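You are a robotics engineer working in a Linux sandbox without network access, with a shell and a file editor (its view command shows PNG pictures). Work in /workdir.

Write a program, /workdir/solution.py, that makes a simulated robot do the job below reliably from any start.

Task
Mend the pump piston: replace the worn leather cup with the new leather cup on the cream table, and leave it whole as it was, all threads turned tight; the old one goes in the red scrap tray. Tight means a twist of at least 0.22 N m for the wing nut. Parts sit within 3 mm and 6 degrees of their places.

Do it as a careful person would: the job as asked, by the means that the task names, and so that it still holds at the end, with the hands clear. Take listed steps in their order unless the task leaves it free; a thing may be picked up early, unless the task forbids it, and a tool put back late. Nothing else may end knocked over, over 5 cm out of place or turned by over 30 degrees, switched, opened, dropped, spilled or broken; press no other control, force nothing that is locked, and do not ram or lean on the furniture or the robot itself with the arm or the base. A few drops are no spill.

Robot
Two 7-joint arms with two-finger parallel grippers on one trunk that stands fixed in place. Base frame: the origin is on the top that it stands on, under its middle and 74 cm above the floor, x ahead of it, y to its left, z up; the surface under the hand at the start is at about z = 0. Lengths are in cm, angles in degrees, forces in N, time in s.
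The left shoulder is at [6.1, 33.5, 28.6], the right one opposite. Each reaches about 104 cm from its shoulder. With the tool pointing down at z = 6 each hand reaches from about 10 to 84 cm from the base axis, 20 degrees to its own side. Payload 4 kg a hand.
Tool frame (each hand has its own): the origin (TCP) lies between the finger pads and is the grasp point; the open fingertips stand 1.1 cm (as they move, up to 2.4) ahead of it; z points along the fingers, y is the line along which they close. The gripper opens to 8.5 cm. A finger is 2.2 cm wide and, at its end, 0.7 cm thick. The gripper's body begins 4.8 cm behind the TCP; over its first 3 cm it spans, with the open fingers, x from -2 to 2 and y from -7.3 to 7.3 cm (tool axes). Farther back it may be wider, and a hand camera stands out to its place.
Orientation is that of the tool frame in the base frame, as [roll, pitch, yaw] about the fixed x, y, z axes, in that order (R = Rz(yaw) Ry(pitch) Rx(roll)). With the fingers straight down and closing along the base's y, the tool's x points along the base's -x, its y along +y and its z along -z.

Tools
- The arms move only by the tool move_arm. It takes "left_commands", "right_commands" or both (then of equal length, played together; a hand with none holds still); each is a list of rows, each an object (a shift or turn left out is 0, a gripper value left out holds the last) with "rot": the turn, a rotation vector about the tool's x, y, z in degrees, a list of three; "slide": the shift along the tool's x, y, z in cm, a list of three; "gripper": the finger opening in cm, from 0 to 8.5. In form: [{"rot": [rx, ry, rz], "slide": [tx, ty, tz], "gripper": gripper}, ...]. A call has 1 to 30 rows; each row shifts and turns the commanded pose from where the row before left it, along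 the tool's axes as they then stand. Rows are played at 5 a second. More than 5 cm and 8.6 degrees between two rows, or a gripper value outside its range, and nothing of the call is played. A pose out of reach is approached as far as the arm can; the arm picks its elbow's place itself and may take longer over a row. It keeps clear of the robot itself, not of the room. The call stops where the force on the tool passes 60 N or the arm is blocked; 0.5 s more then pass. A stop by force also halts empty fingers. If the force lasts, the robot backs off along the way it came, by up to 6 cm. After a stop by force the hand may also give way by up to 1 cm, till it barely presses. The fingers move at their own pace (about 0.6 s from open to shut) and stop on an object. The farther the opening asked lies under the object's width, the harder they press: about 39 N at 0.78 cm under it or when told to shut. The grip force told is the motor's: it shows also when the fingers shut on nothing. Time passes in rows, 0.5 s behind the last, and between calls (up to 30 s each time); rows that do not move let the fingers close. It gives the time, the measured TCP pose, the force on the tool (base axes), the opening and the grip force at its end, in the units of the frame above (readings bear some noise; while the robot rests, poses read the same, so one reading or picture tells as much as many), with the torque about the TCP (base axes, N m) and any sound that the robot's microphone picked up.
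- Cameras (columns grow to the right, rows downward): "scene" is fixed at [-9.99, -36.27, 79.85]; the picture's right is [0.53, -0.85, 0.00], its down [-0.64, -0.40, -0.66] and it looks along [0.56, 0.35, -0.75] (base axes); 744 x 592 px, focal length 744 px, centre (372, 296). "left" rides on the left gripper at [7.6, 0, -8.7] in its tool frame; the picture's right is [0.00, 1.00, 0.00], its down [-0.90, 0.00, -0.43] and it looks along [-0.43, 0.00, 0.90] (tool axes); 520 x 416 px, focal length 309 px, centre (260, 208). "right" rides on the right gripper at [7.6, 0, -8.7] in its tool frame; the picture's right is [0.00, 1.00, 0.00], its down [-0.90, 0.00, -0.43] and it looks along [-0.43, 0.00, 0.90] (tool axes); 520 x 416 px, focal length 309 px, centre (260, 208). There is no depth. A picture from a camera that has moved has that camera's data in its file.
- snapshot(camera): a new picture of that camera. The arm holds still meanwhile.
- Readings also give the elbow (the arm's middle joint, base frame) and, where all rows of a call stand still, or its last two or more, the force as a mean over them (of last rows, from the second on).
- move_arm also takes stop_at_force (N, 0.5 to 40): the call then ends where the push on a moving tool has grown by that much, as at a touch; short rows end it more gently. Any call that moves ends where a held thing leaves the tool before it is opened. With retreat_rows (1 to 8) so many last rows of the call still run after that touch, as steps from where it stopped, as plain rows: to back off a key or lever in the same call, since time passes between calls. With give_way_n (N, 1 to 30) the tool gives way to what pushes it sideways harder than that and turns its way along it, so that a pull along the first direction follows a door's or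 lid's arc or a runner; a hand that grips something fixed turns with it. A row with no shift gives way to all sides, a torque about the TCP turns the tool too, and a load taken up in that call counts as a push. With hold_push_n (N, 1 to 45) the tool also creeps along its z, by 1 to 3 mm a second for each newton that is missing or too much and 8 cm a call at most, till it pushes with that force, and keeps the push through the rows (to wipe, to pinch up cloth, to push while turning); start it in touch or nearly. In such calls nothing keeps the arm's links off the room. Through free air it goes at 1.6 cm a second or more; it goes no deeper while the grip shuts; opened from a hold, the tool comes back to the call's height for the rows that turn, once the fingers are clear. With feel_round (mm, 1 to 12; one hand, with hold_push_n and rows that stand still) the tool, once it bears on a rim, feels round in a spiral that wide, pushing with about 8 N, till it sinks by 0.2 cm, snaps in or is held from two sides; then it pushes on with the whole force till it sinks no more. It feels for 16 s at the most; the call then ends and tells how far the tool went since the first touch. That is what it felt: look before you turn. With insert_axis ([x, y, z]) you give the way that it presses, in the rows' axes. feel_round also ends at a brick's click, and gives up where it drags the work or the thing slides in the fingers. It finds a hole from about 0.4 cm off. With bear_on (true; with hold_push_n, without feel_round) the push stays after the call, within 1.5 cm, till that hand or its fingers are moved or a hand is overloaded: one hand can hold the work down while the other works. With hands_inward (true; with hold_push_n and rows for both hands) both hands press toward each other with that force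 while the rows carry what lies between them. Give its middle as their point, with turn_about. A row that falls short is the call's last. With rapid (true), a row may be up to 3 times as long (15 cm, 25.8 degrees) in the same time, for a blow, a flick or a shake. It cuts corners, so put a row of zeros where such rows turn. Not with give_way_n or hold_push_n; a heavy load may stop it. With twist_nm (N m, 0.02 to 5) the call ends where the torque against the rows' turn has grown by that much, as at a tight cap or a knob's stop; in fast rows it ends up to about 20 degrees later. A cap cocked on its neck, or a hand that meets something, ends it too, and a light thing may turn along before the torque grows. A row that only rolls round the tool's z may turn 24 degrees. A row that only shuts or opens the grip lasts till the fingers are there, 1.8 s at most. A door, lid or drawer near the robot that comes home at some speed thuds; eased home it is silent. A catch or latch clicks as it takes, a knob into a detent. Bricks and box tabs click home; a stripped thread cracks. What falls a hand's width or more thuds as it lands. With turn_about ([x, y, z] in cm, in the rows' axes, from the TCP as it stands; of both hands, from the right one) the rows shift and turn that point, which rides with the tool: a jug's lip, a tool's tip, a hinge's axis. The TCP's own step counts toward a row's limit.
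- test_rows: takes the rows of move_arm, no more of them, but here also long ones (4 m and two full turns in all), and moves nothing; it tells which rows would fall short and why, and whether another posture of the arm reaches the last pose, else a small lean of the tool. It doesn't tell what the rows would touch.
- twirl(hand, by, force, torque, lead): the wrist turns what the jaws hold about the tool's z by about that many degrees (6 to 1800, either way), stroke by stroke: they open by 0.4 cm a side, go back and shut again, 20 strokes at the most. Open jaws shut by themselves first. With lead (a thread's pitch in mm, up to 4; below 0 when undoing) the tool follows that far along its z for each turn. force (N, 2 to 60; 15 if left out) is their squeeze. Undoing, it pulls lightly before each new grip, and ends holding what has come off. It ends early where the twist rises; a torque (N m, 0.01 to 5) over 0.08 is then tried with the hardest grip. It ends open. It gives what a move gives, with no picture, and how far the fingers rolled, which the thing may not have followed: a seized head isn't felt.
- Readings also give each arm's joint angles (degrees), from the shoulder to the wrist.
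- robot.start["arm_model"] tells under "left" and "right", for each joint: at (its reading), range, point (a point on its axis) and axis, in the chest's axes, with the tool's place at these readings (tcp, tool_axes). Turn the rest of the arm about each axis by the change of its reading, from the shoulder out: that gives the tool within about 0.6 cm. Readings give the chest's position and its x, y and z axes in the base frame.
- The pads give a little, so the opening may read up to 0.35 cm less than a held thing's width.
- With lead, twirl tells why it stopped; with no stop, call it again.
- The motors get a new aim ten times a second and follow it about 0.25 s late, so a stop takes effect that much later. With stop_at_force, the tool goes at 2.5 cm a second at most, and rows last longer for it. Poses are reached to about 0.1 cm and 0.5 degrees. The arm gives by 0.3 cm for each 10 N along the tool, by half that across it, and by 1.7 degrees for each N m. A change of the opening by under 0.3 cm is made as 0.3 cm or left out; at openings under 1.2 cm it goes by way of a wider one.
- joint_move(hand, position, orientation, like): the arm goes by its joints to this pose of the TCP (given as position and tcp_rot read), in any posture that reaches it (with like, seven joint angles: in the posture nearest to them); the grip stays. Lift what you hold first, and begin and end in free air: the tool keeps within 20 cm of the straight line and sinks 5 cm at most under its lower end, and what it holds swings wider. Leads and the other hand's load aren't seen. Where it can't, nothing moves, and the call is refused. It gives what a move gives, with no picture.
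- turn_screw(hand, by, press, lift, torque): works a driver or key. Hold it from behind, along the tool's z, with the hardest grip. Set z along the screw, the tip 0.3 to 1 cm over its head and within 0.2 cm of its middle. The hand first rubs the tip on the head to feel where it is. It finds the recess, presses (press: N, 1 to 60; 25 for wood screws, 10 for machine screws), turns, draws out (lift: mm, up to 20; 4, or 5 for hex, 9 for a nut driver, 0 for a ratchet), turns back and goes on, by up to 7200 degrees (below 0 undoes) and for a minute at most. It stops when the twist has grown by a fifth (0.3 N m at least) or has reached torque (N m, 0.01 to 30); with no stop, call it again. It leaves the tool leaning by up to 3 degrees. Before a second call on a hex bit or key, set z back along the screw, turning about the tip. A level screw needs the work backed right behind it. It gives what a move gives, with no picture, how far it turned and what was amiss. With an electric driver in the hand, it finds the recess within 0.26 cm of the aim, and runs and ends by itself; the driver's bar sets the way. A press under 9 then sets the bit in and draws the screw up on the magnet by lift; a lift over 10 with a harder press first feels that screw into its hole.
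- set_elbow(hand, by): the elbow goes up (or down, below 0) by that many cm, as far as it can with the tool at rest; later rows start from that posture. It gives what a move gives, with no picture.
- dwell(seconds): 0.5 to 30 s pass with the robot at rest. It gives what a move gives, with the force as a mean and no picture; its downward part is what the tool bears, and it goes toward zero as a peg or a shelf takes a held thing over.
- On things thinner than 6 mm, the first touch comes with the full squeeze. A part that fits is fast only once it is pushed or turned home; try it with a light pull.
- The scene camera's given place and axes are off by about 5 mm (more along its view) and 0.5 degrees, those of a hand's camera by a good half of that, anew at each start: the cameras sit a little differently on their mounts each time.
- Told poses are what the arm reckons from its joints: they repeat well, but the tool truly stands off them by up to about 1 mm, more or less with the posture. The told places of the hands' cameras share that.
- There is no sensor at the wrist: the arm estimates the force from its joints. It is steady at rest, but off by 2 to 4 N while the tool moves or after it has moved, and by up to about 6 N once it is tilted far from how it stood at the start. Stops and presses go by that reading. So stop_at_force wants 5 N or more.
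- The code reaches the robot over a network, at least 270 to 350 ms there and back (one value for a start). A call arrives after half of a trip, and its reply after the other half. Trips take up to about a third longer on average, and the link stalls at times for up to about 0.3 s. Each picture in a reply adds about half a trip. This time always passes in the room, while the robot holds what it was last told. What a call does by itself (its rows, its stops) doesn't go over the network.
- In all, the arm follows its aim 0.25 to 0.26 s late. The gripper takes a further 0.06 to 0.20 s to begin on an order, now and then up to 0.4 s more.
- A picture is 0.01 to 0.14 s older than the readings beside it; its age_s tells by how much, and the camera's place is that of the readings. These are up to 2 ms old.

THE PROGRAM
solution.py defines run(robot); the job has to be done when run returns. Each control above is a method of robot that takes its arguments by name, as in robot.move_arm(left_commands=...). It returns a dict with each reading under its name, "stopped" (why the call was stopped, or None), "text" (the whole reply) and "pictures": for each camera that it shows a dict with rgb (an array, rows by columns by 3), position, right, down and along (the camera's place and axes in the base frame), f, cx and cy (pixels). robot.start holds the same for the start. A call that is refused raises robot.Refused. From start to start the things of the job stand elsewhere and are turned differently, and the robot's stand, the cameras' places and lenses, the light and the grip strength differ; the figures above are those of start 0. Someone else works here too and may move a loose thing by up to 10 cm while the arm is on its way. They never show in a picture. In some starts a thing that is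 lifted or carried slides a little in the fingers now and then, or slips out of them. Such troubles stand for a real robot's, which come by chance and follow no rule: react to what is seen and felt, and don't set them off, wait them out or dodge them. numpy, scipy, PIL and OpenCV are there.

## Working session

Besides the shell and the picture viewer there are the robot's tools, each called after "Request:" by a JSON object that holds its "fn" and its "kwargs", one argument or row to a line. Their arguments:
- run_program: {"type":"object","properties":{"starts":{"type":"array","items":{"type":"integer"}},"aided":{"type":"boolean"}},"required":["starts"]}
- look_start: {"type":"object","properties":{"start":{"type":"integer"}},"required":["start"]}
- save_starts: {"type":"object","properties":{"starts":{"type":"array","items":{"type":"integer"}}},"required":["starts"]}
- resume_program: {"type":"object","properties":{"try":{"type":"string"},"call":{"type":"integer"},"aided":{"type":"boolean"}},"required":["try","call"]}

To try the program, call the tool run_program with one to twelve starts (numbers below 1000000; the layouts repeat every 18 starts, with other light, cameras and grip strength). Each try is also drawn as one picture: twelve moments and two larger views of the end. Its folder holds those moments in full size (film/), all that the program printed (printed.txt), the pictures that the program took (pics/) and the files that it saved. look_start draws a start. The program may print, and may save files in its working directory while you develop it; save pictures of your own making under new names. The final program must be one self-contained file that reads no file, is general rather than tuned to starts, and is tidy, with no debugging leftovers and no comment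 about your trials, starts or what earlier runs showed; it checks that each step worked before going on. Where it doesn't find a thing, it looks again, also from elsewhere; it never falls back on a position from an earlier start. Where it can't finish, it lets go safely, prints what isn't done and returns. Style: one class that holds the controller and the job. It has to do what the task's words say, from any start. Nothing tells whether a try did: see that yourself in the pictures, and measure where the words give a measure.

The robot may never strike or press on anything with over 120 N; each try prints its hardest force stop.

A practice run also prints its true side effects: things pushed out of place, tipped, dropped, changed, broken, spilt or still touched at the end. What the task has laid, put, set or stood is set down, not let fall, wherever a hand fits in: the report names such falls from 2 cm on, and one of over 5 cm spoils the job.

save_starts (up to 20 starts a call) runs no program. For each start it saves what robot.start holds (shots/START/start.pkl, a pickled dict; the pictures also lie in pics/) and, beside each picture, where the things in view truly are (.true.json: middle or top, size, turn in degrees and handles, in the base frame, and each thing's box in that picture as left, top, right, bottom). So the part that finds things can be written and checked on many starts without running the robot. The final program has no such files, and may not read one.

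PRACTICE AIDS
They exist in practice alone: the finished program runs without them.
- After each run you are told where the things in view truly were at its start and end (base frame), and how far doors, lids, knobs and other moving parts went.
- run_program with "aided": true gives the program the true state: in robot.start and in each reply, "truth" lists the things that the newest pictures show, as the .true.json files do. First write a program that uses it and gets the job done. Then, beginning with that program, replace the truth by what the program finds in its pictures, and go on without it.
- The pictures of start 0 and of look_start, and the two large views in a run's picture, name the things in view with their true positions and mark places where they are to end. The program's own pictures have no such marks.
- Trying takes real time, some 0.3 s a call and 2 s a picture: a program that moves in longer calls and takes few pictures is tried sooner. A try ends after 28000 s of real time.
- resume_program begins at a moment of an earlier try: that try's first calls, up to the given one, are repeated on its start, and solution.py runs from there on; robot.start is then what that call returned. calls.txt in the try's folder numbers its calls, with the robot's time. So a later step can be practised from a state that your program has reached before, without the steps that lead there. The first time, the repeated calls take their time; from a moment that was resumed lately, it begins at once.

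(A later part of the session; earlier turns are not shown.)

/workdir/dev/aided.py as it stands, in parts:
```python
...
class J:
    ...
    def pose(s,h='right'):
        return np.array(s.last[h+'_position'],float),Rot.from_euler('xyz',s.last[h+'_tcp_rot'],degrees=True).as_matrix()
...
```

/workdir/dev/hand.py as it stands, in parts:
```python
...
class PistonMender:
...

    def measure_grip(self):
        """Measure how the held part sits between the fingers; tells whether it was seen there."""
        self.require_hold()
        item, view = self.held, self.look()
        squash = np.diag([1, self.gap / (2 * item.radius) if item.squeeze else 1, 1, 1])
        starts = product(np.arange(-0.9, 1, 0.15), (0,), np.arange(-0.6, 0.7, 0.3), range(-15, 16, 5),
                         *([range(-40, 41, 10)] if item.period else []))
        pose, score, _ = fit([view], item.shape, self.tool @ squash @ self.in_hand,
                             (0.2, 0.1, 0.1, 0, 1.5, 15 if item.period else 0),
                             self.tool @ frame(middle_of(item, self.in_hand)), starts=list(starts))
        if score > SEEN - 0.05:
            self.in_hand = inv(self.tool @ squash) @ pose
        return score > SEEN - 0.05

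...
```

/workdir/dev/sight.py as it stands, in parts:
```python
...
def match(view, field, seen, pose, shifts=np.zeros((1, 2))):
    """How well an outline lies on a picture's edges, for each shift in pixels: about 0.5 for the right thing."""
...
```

```bash
cd /workdir && cat > dev/lg.sh <<'E'
#!/bin/bash
# lg.sh run from to
awk -v a=$2 -v b=$3 '{ if (match($0,/#[0-9]+ /)) n=substr($0,RSTART+1,RLENGTH-2)+0; if (n>=a && n<=b) print }' /workdir/runs/$1/log.txt | sed -e 's/^ *//' -e 's/ el \[[^]]*\]//' -e 's/stop_at_force=/s/' -e 's/ Mz [^ ]*//' -e 's/,<0.00,0.00,0.00 y-0 t0.0>//' -e 's/right hand out of reach, approached as far as the arm can/OOR/' -e 's/(right hand): the force on the tool changed by as much as was asked.*/touch/' -e 's/; the commanded pose.*//' -e 's/, /,/g' | grep -v -e "^= coloured" -e "^> find" -e "^= find" -e "snap right" -e "measure_grip" | cut -c1-${4:-170}
E
chmod +x dev/lg.sh; dev/lg.sh 016_start11 215 334
```

```text
= identify wing nut (37.66,-7.85,0.00) -> (<38.42,-8.37,1.50 y56 t129.0>,0.46)
#216 r4 446.6 [37.59,-7.92,7.94] y146 l0 F [-0.2,-0.5,0.5] g 4.55 0.0 j7 -117.9 
= identify wing nut (37.58,-7.81,0.00) -> (<38.43,-8.37,1.50 y57 t129.0>,0.54)
= locate -> <38.43,-8.37,1.50 y57 t129.0>
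#218 r2 449.6 [37.77,-7.95,7.91] y147 l1 F [0.0,-0.6,0.8] g 7.36 0.0 j7 -117.0 
#219 r12 452.9 [37.52,-7.89,2.57] y147 l0 F [0.2,-0.7,0.5] g 7.33 0.0 j7 -123.5 s8 
= identify wing nut (37.59,-7.82,0.00) -> (<38.41,-8.37,1.50 y57 t129.0>,0.55)
> grip wing nut <38.43,-8.37,1.50 y57 t129.0>
#221 r1 456.4 [37.54,-7.88,2.6] y147 l0 F [0.1,-0.6,0.3] g 5.21 23.1 j7 -123.5 
#222 r3 457.8 [37.48,-7.87,4.68] y147 l0 F [0.9,-0.8,0.0] g 5.21 23.2 j7 -121.9 
= pick -> (<37.59,-7.82,2.60 y147 t180.0>)
T wing nut [37.7,-8.0,2.9] y -123.0 t 128
= fit (<38.37,-8.40,3.52 y57 t128.6>,0.60) in tool <1.15,0.05,1.13 y90 t51.8>
> stand_up
#224 r4 461.4 [37.57,-7.82,16.54] y147 l0 F [-1.3,-1.2,0.1] g 5.21 23.3 j7 -110.3 
#225 r23 466.9 [36.11,-5.14,16.51] y-33 l1 F [-0.9,-1.2,-0.5] g 5.21 22.8 j7 42.6 
#226 r4 468.5 [36.07,-5.15,6.56] y-33 l1 F [-0.3,-0.7,0.5] g 5.21 23.1 j7 38.2 
T wing nut [35.8,-5.0,4.8] y 57.0 t 125
= fit (<35.08,-4.48,5.38 y-123 t126.4>,0.64) in tool <1.16,0.05,1.25 y90 t54.5>
> set_down <36.16,-5.17,2.68 y-33 t176.5>
#228 r8 472.4 [36.27,-5.15,3.36] y-33 l3 F [-0.1,-0.5,0.7] g 3.63 2.8 j7 39.7 s10 ['stopped in row 8 (right hand): the held thing left the tool
#229 r10 475.1 [36.2,-5.22,2.47] y-33 l3 F [-0.4,0.6,1.7] g 0.0 13.9 j7 39.4 s6 ['stopped in row 9 touch
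!! the wing nut is not between the fingers
> let_go
#230 r1 476.3 [36.22,-5.2,2.51] y-33 l3 F [0.1,1.5,1.7] g 1.55 0.1 j7 39.4 
#231 r29 482.9 [36.21,-5.18,16.49] y-33 l3 F [0.0,0.0,-0.8] g 1.58 0.1 j7 44.5 s15 
> refit wing nut
> pick wing nut fn
#232 r1 484.1 [36.2,-5.19,16.48] y-33 l3 F [0.0,0.0,-0.8] g 4.49 0.0 j7 44.5 
> locate wing nut fn
#233 r2 485.3 [36.02,-5.04,16.45] y-33 l0 F [-0.4,-0.3,-0.4] g 4.49 0.0 j7 42.5 
T wing nut [37.5,-6.5,0.9] y 54.0 t 129
= identify wing nut (36.04,-5.06,0.00) -> (<38.19,-6.87,1.21 y147 t90.0>,0.27)
= identify wing nut (37.50,-6.50,0.00) -> (<38.17,-6.87,1.50 y56 t129.0>,0.32)
= identify wing nut (47.50,-0.50,0.00) -> (<48.41,-1.75,1.50 y108 t129.0>,0.20)
= identify wing nut (41.50,9.00,0.00) -> (<40.46,9.19,1.50 y131 t129.0>,0.19)
= identify wing nut (38.00,13.50,0.00) -> (<38.76,12.98,2.07 y-66 t180.0>,0.18)
= identify wing nut (43.50,5.50,0.00) -> (<44.42,4.99,2.07 y-67 t180.0>,0.17)
#235 r5 495.0 [35.99,-5.14,31.1] y-33 l0 F [0.1,0.3,1.0] g 4.49 0.1 j7 53.3 
#236 r15 498.8 [35.25,-4.56,30.9] y-135 l15 F [-0.7,0.1,0.3] g 4.49 0.2 j7 -32.6 
= identify wing nut (36.04,-5.06,0.00) -> (<36.03,-5.50,1.21 y-28 t90.0>,0.30)
= identify wing nut (37.50,-6.50,0.00) -> (<38.22,-6.87,1.50 y54 t129.0>,0.45)
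#238 r2 502.3 [38.39,-6.92,31.04] y-140 l15 F [-1.2,0.7,0.3] g 4.49 0.2 j7 -32.3 
= identify wing nut (37.40,-6.28,0.00) -> (<38.20,-6.91,1.50 y55 t129.0>,0.45)
= identify wing nut (37.50,-6.50,0.00) -> (<38.21,-6.91,1.50 y55 t129.0>,0.45)
= identify wing nut (53.50,-35.00,0.40) -> (<54.62,-36.25,1.90 y27 t129.0>,0.36)
= identify wing nut (35.50,18.00,0.00) -> (<34.61,18.11,1.21 y-132 t90.0>,0.28)
#240 r12 509.5 [37.5,-6.43,31.04] y145 l0 F [0.1,-0.2,-0.1] g 4.49 0.0 j7 -95.3 
#241 r5 511.3 [37.35,-6.33,16.52] y145 l0 F [-0.1,-0.6,0.7] g 4.49 0.1 j7 -104.3 
= identify wing nut (37.38,-6.33,0.00) -> (<39.08,-7.25,1.21 y147 t90.0>,0.34)
= identify wing nut (37.50,-7.00,0.00) -> (<39.03,-7.26,1.21 y145 t90.0>,0.34)
= identify wing nut (41.50,9.50,0.00) -> (<40.87,8.74,1.21 y-136 t90.0>,0.21)
= identify wing nut (49.50,-2.50,0.00) -> (<49.22,-2.06,2.07 y-53 t180.0>,0.21)
#243 r5 518.2 [37.47,-6.41,31.02] y145 l0 F [-0.4,-0.1,1.0] g 4.49 0.0 j7 -95.1 
#244 r12 521.5 [38.2,-6.85,31.02] y-140 l15 F [0.4,-0.3,1.1] g 4.49 0.1 j7 -31.6 
= identify wing nut (37.38,-6.33,0.00) -> (<38.20,-6.87,1.50 y55 t129.0>,0.46)
#246 r12 526.0 [37.51,-6.35,30.98] y145 l0 F [0.6,-2.6,0.0] g 4.49 0.0 j7 -95.3 
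#247 r5 527.8 [37.37,-6.32,16.5] y145 l0 F [0.1,0.5,0.4] g 4.49 0.0 j7 -104.5 
= identify wing nut (37.37,-6.29,0.00) -> (<38.18,-6.82,1.50 y54 t129.0>,0.43)
= identify wing nut (37.50,-7.00,0.00) -> (<39.14,-7.23,1.21 y149 t90.0>,0.32)
= identify wing nut (41.50,9.50,0.00) -> (<40.74,9.00,1.21 y-138 t90.0>,0.22)
= identify wing nut (50.00,-3.00,0.00) -> (<50.35,-3.64,1.50 y131 t129.0>,0.21)
#249 r4 534.8 [37.42,-6.38,7.95] y145 l0 F [-0.2,-1.0,1.5] g 4.49 0.2 j7 -111.3 
= identify wing nut (37.36,-6.24,0.00) -> (<38.15,-6.88,1.50 y55 t129.0>,0.55)
= locate -> <38.15,-6.88,1.50 y55 t129.0>
#251 r2 537.9 [37.45,-6.46,7.81] y144 l0 F [0.2,-1.0,0.5] g 7.29 0.0 j7 -111.9 
#252 r12 541.1 [37.31,-6.25,2.67] y145 l0 F [0.3,-0.6,0.7] g 7.29 0.1 j7 -116.2 s8 
= identify wing nut (37.33,-6.30,0.00) -> (<38.13,-6.84,1.50 y55 t129.0>,0.56)
> grip wing nut <38.15,-6.88,1.50 y55 t129.0>
#254 r1 544.9 [37.34,-6.24,2.68] y145 l0 F [0.1,-0.5,0.8] g 5.21 22.7 j7 -116.2 
#255 r3 546.3 [37.34,-6.24,4.68] y145 l0 F [0.2,-0.6,-0.1] g 5.21 23.6 j7 -115.0 
= pick -> (<37.33,-6.30,2.60 y145 t180.0>)
T wing nut [37.6,-6.4,2.8] y 54.0 t 129
= fit (<38.18,-6.81,3.50 y55 t129.6>,0.60) in tool <1.18,0.05,1.18 y91 t50.5>
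> stand_up
#257 r4 550.0 [37.39,-6.17,16.49] y145 l0 F [-0.3,-1.1,0.1] g 5.21 22.8 j7 -104.5 
#258 r23 555.5 [36.04,-5.08,16.45] y-35 l1 F [-0.2,-1.2,-0.6] g 5.21 22.5 j7 44.5 
#259 r4 557.1 [36.09,-5.19,6.66] y-35 l1 F [0.2,0.1,-0.2] g 5.21 23.2 j7 38.4 
T wing nut [35.9,-5.0,4.9] y -126.0 t 128
= fit (<35.16,-4.48,5.50 y-126 t129.1>,0.67) in tool <1.15,0.05,1.22 y91 t50.3>
> set_down <36.08,-5.10,2.73 y-35 t179.2>
#261 r8 561.0 [36.07,-5.08,3.44] y-35 l1 F [0.6,-1.6,0.9] g 5.21 22.8 j7 37.1 s10 
#262 r10 563.5 [36.11,-5.1,2.7] y-35 l1 F [-0.1,-1.2,2.4] g 5.21 22.6 j7 36.6 s6 ['stopped in row 8 touch
#263 r1 564.9 [36.12,-5.09,2.7] y-35 l1 F [-0.1,-0.7,2.1] g 6.8 0.0 j7 36.1 
#264 r4 566.5 [36.07,-5.12,10.99] y-35 l1 F [0.3,-0.8,0.6] g 6.8 0.0 j7 40.9 
T wing nut [35.9,-4.9,0.9] y -126.0 t 129
= identify wing nut (36.03,-5.00,0.00) -> (<35.30,-4.50,0.00 y55 t0.0>,0.35)
= identify wing nut (35.50,-4.50,0.00) -> (<35.18,-4.40,1.50 y-126 t129.0>,0.49)
> pick wing nut fn
#266 r1 570.9 [36.08,-5.12,10.99] y-35 l1 F [0.3,-0.9,0.6] g 4.49 0.0 j7 41.0 
> locate wing nut fn
#267 r3 572.3 [36.04,-5.08,16.53] y-35 l1 F [0.9,-0.4,0.2] g 4.52 0.0 j7 44.3 
#268 r23 577.7 [36.07,-5.13,16.48] y144 l0 F [-0.7,-0.1,0.1] g 4.49 0.0 j7 -106.6 
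= identify wing nut (36.00,-4.99,0.00) -> (<35.21,-4.37,1.50 y-124 t129.0>,0.43)
= identify wing nut (36.00,-5.00,0.00) -> (<35.21,-4.36,1.50 y-124 t129.0>,0.42)
= identify wing nut (42.00,9.50,0.00) -> (<40.78,8.90,1.21 y-137 t90.0>,0.22)
= identify wing nut (49.50,-2.50,0.00) -> (<49.64,-2.81,1.50 y133 t129.0>,0.17)
#270 r4 584.4 [36.14,-5.14,7.89] y146 l0 F [0.4,-0.6,0.4] g 4.49 0.1 j7 -112.6 
= identify wing nut (36.05,-4.93,0.00) -> (<35.17,-4.35,1.50 y-123 t129.0>,0.39)
= identify wing nut (36.00,-5.00,0.00) -> (<35.18,-4.33,1.50 y-124 t129.0>,0.39)
= identify wing nut (44.00,5.00,0.00) -> (<44.69,4.60,2.07 y-44 t180.0>,0.15)
= identify wing nut (48.00,-0.50,0.00) -> (<48.44,-0.47,1.50 y140 t129.0>,0.20)
= identify wing nut (36.00,-16.50,0.00) -> (<35.62,-16.99,1.50 y-44 t129.0>,0.27)
= identify wing nut (41.50,8.50,0.00) -> (<39.86,8.94,1.21 y-142 t90.0>,0.16)
= locate -> <35.17,-4.35,1.50 y-123 t129.0>
#272 r4 593.5 [36.09,-5.1,16.56] y146 l0 F [-0.5,-0.9,-0.1] g 4.49 0.0 j7 -105.3 
#273 r6 595.6 [36.99,-5.52,16.47] y147 l40 F [0.1,0.5,1.6] g 7.33 0.1 j7 -78.0 
#274 r4 597.2 [36.84,-5.44,7.98] y147 l40 F [1.2,-0.9,0.8] g 7.29 0.1 j7 -75.6 
#275 r12 600.4 [36.92,-5.47,2.79] y147 l40 F [0.0,-0.7,1.6] g 7.29 0.0 j7 -73.4 s8 
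= identify wing nut (36.02,-4.90,0.00) -> (<35.04,-4.33,1.50 y-123 t129.0>,0.41)
= identify wing nut (16.00,21.00,0.00) -> (<24.44,12.50,2.07 y-20 t180.0>,0.22)
= identify wing nut (38.00,-6.50,0.00) -> (<39.78,-5.28,1.21 y53 t90.0>,0.21)
= identify wing nut (-3.50,14.00,0.00) -> (<-19.84,25.32,-0.00 y60 t0.0>,0.27)
= identify wing nut (2.50,20.00,0.00) -> (<-17.70,33.40,1.50 y-124 t129.0>,0.20)
= identify wing nut (38.50,10.50,0.00) -> (<35.93,14.47,1.50 y-60 t129.0>,0.15)
> grip wing nut <35.17,-4.35,1.50 y-123 t129.0>
#277 r1 607.2 [36.93,-5.46,2.81] y147 l40 F [-0.1,-1.0,1.2] g 0.0 18.2 j7 -73.4 
!! the wing nut is not between the fingers
> let_go
#278 r1 608.6 [36.93,-5.46,2.81] y147 l40 F [0.0,-1.1,1.3] g 1.58 0.0 j7 -73.4 
#279 r29 615.2 [36.96,-5.44,16.33] y147 l40 F [-0.1,0.1,0.3] g 1.58 0.0 j7 -77.4 s15 
> refit wing nut
> pick wing nut fn
#280 r1 616.4 [36.96,-5.44,16.31] y147 l40 F [-0.1,0.1,0.3] g 4.49 0.0 j7 -77.4 
> locate wing nut fn
#281 r6 618.5 [35.99,-4.88,16.53] y147 l0 F [0.8,-0.4,0.6] g 4.49 0.1 j7 -104.3 
T wing nut [32.9,-4.6,0.9] y -178.0 t 129
= identify wing nut (36.03,-4.88,0.00) -> (<33.68,-5.77,1.21 y69 t90.0>,0.21)
= identify wing nut (33.00,-4.50,0.00) -> (<32.88,-3.70,1.50 y-176 t129.0>,0.37)
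= identify wing nut (41.50,9.50,0.00) -> (<40.78,9.09,1.21 y-140 t90.0>,0.20)
= identify wing nut (49.00,-2.00,0.00) -> (<48.55,-1.78,1.21 y38 t90.0>,0.20)
= identify wing nut (37.00,-19.50,1.00) -> (<37.17,-19.42,1.00 y90 t0.0>,0.20)
#283 r17 628.6 [33.01,-4.84,16.56] y-86 l0 F [-0.4,-1.7,-0.1] g 4.49 0.1 j7 -3.9 
= identify wing nut (32.95,-4.71,0.00) -> (<32.86,-3.69,1.50 y-177 t129.0>,0.42)
= identify wing nut (33.00,-4.00,0.00) -> (<32.86,-3.69,1.50 y-177 t129.0>,0.42)
= identify wing nut (44.00,5.50,0.00) -> (<44.41,4.69,2.07 y-52 t180.0>,0.15)
= identify wing nut (50.50,-3.00,0.00) -> (<50.47,-3.03,2.07 y-51 t180.0>,0.16)
= identify wing nut (53.50,-9.00,0.00) -> (<54.25,-10.74,1.21 y45 t90.0>,0.18)
= identify wing nut (47.00,0.50,0.00) -> (<47.25,-1.09,1.21 y34 t90.0>,0.16)
#285 r4 636.9 [33.02,-4.79,7.84] y-87 l0 F [-0.4,-1.0,-0.1] g 4.49 0.0 j7 -12.0 
= identify wing nut (32.91,-4.70,0.00) -> (<32.83,-3.67,1.50 y-177 t129.0>,0.49)
= locate -> <32.83,-3.67,1.50 y-177 t129.0>
#287 r2 639.8 [32.99,-4.66,7.9] y-87 l0 F [-0.4,-1.2,-0.1] g 7.29 0.0 j7 -12.4 
#288 r12 643.0 [32.85,-4.67,2.59] y-87 l0 F [-0.3,-0.7,0.8] g 7.29 0.0 j7 -17.5 s8 
= identify wing nut (32.88,-4.68,0.00) -> (<32.85,-3.73,1.50 y-178 t129.0>,0.52)
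> grip wing nut <32.83,-3.67,1.50 y-177 t129.0>
#290 r1 646.3 [32.87,-4.67,2.61] y-87 l0 F [-0.3,-0.8,1.0] g 5.21 22.7 j7 -17.5 
#291 r3 647.7 [32.9,-4.73,4.63] y-87 l0 F [0.4,-1.1,0.1] g 5.21 22.8 j7 -15.4 
= pick -> (<32.88,-4.68,2.60 y-87 t180.0>)
T wing nut [32.9,-4.7,2.9] y -178.0 t 128
= fit (<32.79,-3.79,3.49 y-178 t129.0>,0.58) in tool <0.95,0.07,1.15 y91 t51.1>
> stand_up
#293 r4 651.2 [32.85,-4.65,16.53] y-87 l0 F [0.5,-0.1,0.6] g 5.21 22.6 j7 -5.3 
#294 r20 656.0 [32.15,5.03,16.4] y114 l0 F [-1.2,-0.3,0.3] g 5.21 22.6 j7 -142.1 
#295 r4 657.6 [32.08,4.99,6.68] y114 l0 F [0.6,-0.6,-0.2] g 5.21 22.9 j7 -148.5 
T wing nut [32.1,4.9,5.0] y 22.0 t 129
= fit (<32.36,4.19,5.61 y23 t129.0>,0.62) in tool <0.98,0.07,1.12 y91 t51.2>
> set_down <32.07,5.00,2.61 y114 t179.8>
#297 r8 661.5 [32.17,4.82,3.25] y114 l0 F [-0.1,-1.1,1.4] g 5.21 22.6 j7 -149.9 s10 
#298 r10 663.9 [32.15,4.91,2.61] y114 l0 F [-0.5,-1.1,2.1] g 5.21 23.2 j7 -150.2 s6 ['stopped in row 8 touch
#299 r1 665.1 [32.16,4.91,2.61] y114 l0 F [-0.3,-0.9,1.9] g 6.8 0.2 j7 -150.2 
#300 r4 666.7 [32.09,4.88,11.04] y114 l0 F [0.2,0.1,0.3] g 6.8 0.1 j7 -145.1 
T wing nut [32.2,4.8,0.9] y 22.0 t 129
= identify wing nut (32.08,4.92,0.00) -> (<32.44,4.16,1.50 y23 t129.0>,0.59)
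> pick wing nut fn
#302 r1 669.7 [32.08,4.9,11.01] y114 l1 F [0.1,-0.4,0.2] g 4.49 0.0 j7 -145.6 
> locate wing nut fn
#303 r3 671.1 [32.01,4.96,16.5] y114 l1 F [0.4,0.1,1.2] g 4.49 0.2 j7 -143.0 
#304 r23 676.5 [32.15,5.03,16.52] y-67 l0 F [-0.2,-0.3,0.8] g 4.49 0.1 j7 10.7 
= identify wing nut (32.05,5.09,0.00) -> (<32.46,4.14,1.50 y21 t129.0>,0.35)
= identify wing nut (32.00,5.00,0.00) -> (<32.46,4.13,1.50 y21 t129.0>,0.35)
= identify wing nut (42.50,8.50,0.00) -> (<41.17,8.54,1.21 y28 t90.0>,0.25)
= identify wing nut (35.50,-16.00,0.00) -> (<36.79,-15.36,1.21 y46 t90.0>,0.20)
#306 r4 683.1 [32.13,5.06,7.88] y-69 l0 F [-0.3,-0.9,0.5] g 4.49 0.1 j7 4.1 
= identify wing nut (32.09,5.08,0.00) -> (<32.27,3.94,1.50 y13 t129.0>,0.26)
= identify wing nut (32.00,5.50,0.00) -> (<32.23,3.94,1.50 y13 t129.0>,0.26)
= identify wing nut (42.50,8.50,0.00) -> (<42.47,7.16,1.21 y46 t90.0>,0.20)
= identify wing nut (37.00,15.50,0.00) -> (<36.09,14.77,1.21 y-138 t90.0>,0.19)
= identify wing nut (21.50,2.00,0.00) -> (<20.74,2.74,1.50 y-60 t129.0>,0.15)
#308 r4 691.7 [32.18,5.12,16.48] y-69 l0 F [-0.3,0.2,0.7] g 4.49 0.0 j7 8.7 
= identify wing nut (32.09,5.08,0.00) -> (<32.47,4.13,1.50 y21 t129.0>,0.35)
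= identify wing nut (32.00,5.00,0.00) -> (<32.47,4.14,1.50 y21 t129.0>,0.35)
= identify wing nut (42.50,8.50,0.00) -> (<42.20,7.40,1.21 y42 t90.0>,0.25)
= identify wing nut (36.50,17.00,0.00) -> (<35.38,16.63,1.21 y29 t90.0>,0.27)
= identify wing nut (35.50,-16.00,0.00) -> (<34.72,-15.19,1.21 y55 t90.0>,0.21)
#310 r5 699.2 [32.17,5.04,31.0] y-69 l0 F [-0.1,-0.8,0.2] g 4.49 0.0 j7 17.1 
#311 r10 702.1 [32.46,4.2,31.0] y-125 l15 F [-0.6,0.8,0.4] g 4.49 0.0 j7 -33.1 
= identify wing nut (32.09,5.08,0.00) -> (<32.48,4.12,1.50 y22 t129.0>,0.42)
= identify wing nut (32.50,5.00,0.00) -> (<32.48,4.12,1.50 y21 t129.0>,0.42)
= identify wing nut (33.50,21.00,0.00) -> (<32.65,21.27,1.21 y-158 t90.0>,0.25)
#313 r10 707.6 [32.28,4.93,30.95] y-69 l0 F [0.1,-1.1,0.9] g 4.49 0.1 j7 18.0 
#314 r5 709.4 [32.11,5.02,16.55] y-68 l0 F [-0.2,-1.3,0.3] g 4.49 0.0 j7 9.0 
= identify wing nut (32.11,5.06,0.00) -> (<32.43,4.12,1.50 y22 t129.0>,0.35)
= identify wing nut (32.00,5.00,0.00) -> (<32.43,4.12,1.50 y22 t129.0>,0.34)
= identify wing nut (42.50,8.50,0.00) -> (<41.54,8.07,1.21 y34 t90.0>,0.28)
= identify wing nut (35.50,-16.00,0.00) -> (<34.70,-15.27,1.21 y53 t90.0>,0.24)
= identify wing nut (36.00,17.00,0.00) -> (<35.20,16.99,1.21 y18 t90.0>,0.24)
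#316 r5 717.1 [32.14,5.11,30.95] y-68 l0 F [-0.2,-1.1,-0.1] g 4.49 0.0 j7 17.4 
#317 r10 720.0 [32.54,4.1,30.98] y-125 l15 F [-0.7,-1.4,0.7] g 4.49 0.1 j7 -33.7 
= identify wing nut (32.11,5.06,0.00) -> (<32.48,4.11,1.50 y22 t129.0>,0.42)
= identify wing nut (32.50,5.00,0.00) -> (<32.48,4.11,1.50 y22 t129.0>,0.42)
= identify wing nut (33.50,21.50,0.00) -> (<31.30,21.20,1.21 y-150 t90.0>,0.26)
#319 r10 725.6 [32.15,5.04,31.05] y-69 l0 F [-0.5,-1.5,0.6] g 4.49 0.0 j7 17.5 
#320 r5 727.4 [32.19,5.04,16.39] y-68 l0 F [-0.9,-0.1,0.0] g 4.49 0.1 j7 8.9 
= identify wing nut (32.11,5.05,0.00) -> (<32.48,4.15,1.50 y20 t129.0>,0.35)
= identify wing nut (32.00,5.00,0.00) -> (<32.45,4.15,1.50 y21 t129.0>,0.35)
= identify wing nut (42.50,8.50,0.00) -> (<41.29,8.35,1.21 y30 t90.0>,0.23)
= identify wing nut (35.50,-16.00,0.00) -> (<34.68,-15.14,1.21 y56 t90.0>,0.26)
= identify wing nut (36.50,17.00,0.00) -> (<36.04,15.99,1.21 y41 t90.0>,0.24)
#322 r4 735.1 [32.31,5.03,7.89] y-70 l0 F [0.2,-0.1,0.7] g 4.49 0.1 j7 3.2 
= identify wing nut (32.13,5.09,0.00) -> (<32.39,4.15,1.50 y20 t129.0>,0.38)
= identify wing nut (32.00,5.50,0.00) -> (<32.39,4.14,1.50 y20 t129.0>,0.38)
= identify wing nut (37.00,15.50,0.00) -> (<37.40,15.41,1.50 y111 t129.0>,0.18)
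= identify wing nut (43.00,8.00,0.00) -> (<42.38,7.25,1.21 y44 t90.0>,0.18)
= identify wing nut (21.50,2.00,0.00) -> (<21.62,1.84,1.50 y-30 t129.0>,0.12)
= locate -> <32.39,4.14,1.50 y20 t129.0>
#324 r4 743.3 [32.23,5.07,16.5] y-70 l0 F [-0.3,-0.9,0.0] g 4.49 0.0 j7 8.2 
#325 r6 745.4 [31.68,6.09,16.47] y-69 l40 F [-0.7,-1.0,0.7] g 7.29 0.0 j7 12.8 
#326 r4 747.0 [31.69,6.08,8.01] y-70 l40 F [-1.3,-1.4,0.7] g 7.29 0.1 j7 11.4 
#327 r12 750.2 [31.77,6.11,2.72] y-70 l40 F [-1.2,-1.0,0.7] g 7.29 0.0 j7 10.0 s8 
= identify wing nut (32.04,5.09,0.00) -> (<32.43,4.12,1.50 y23 t129.0>,0.43)
= identify wing nut (31.00,7.50,0.00) -> (<32.42,4.12,1.50 y23 t129.0>,0.42)
= identify wing nut (32.50,-6.00,0.00) -> (<31.57,-3.30,2.07 y3 t180.0>,0.26)
= identify wing nut (33.00,-34.50,0.00) -> (<32.49,-40.93,-0.00 y6 t0.0>,0.36)
= identify wing nut (38.50,-64.00,0.00) -> (<34.76,-39.59,1.50 y-135 t129.0>,0.18)
= identify wing nut (35.00,-16.50,0.00) -> (<31.81,-5.86,2.07 y-178 t180.0>,0.24)
> grip wing nut <32.39,4.14,1.50 y20 t129.0>
#329 r1 757.7 [31.7,6.27,3.09] y-69 l40 F [-2.9,0.6,7.4] g 1.25 22.8 j7 9.8 
#330 r4 758.8 [31.79,6.08,3.86] y-69 l40 F [-0.1,-0.8,0.7] g 0.0 18.1 j7 10.3 ['stopped in row 2 (right hand): the held thing left the tool
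= pick -> (<31.67,6.08,2.74 y-70 t140.0>,<32.84,2.93,2.16 y-70 t110.0>)
#331 r2 760.0 [31.63,6.09,7.76] y-70 l40 F [-1.5,-0.7,0.8] g 0.0 18.6 j7 11.9 
#332 r15 763.8 [32.85,2.93,7.12] y-70 l70 F [-1.0,0.3,0.8] g 0.0 18.4 j7 60.0 
> set_down <32.84,2.93,2.16 y-70 t110.0>
#333 r10 766.6 [32.83,2.9,3.59] y-70 l70 F [-1.0,-0.5,2.7] g 0.0 18.5 j7 63.6 s10 ['stopped in row 10 touch
#334 r15 768.1 [32.82,2.91,3.58] y-70 l70 F [-1.2,-0.5,2.9] g 0.0 18.0 j7 63.7 s6 ['stopped in row 4 touch
!! the wing nut is not between the fingers
> let_go
```

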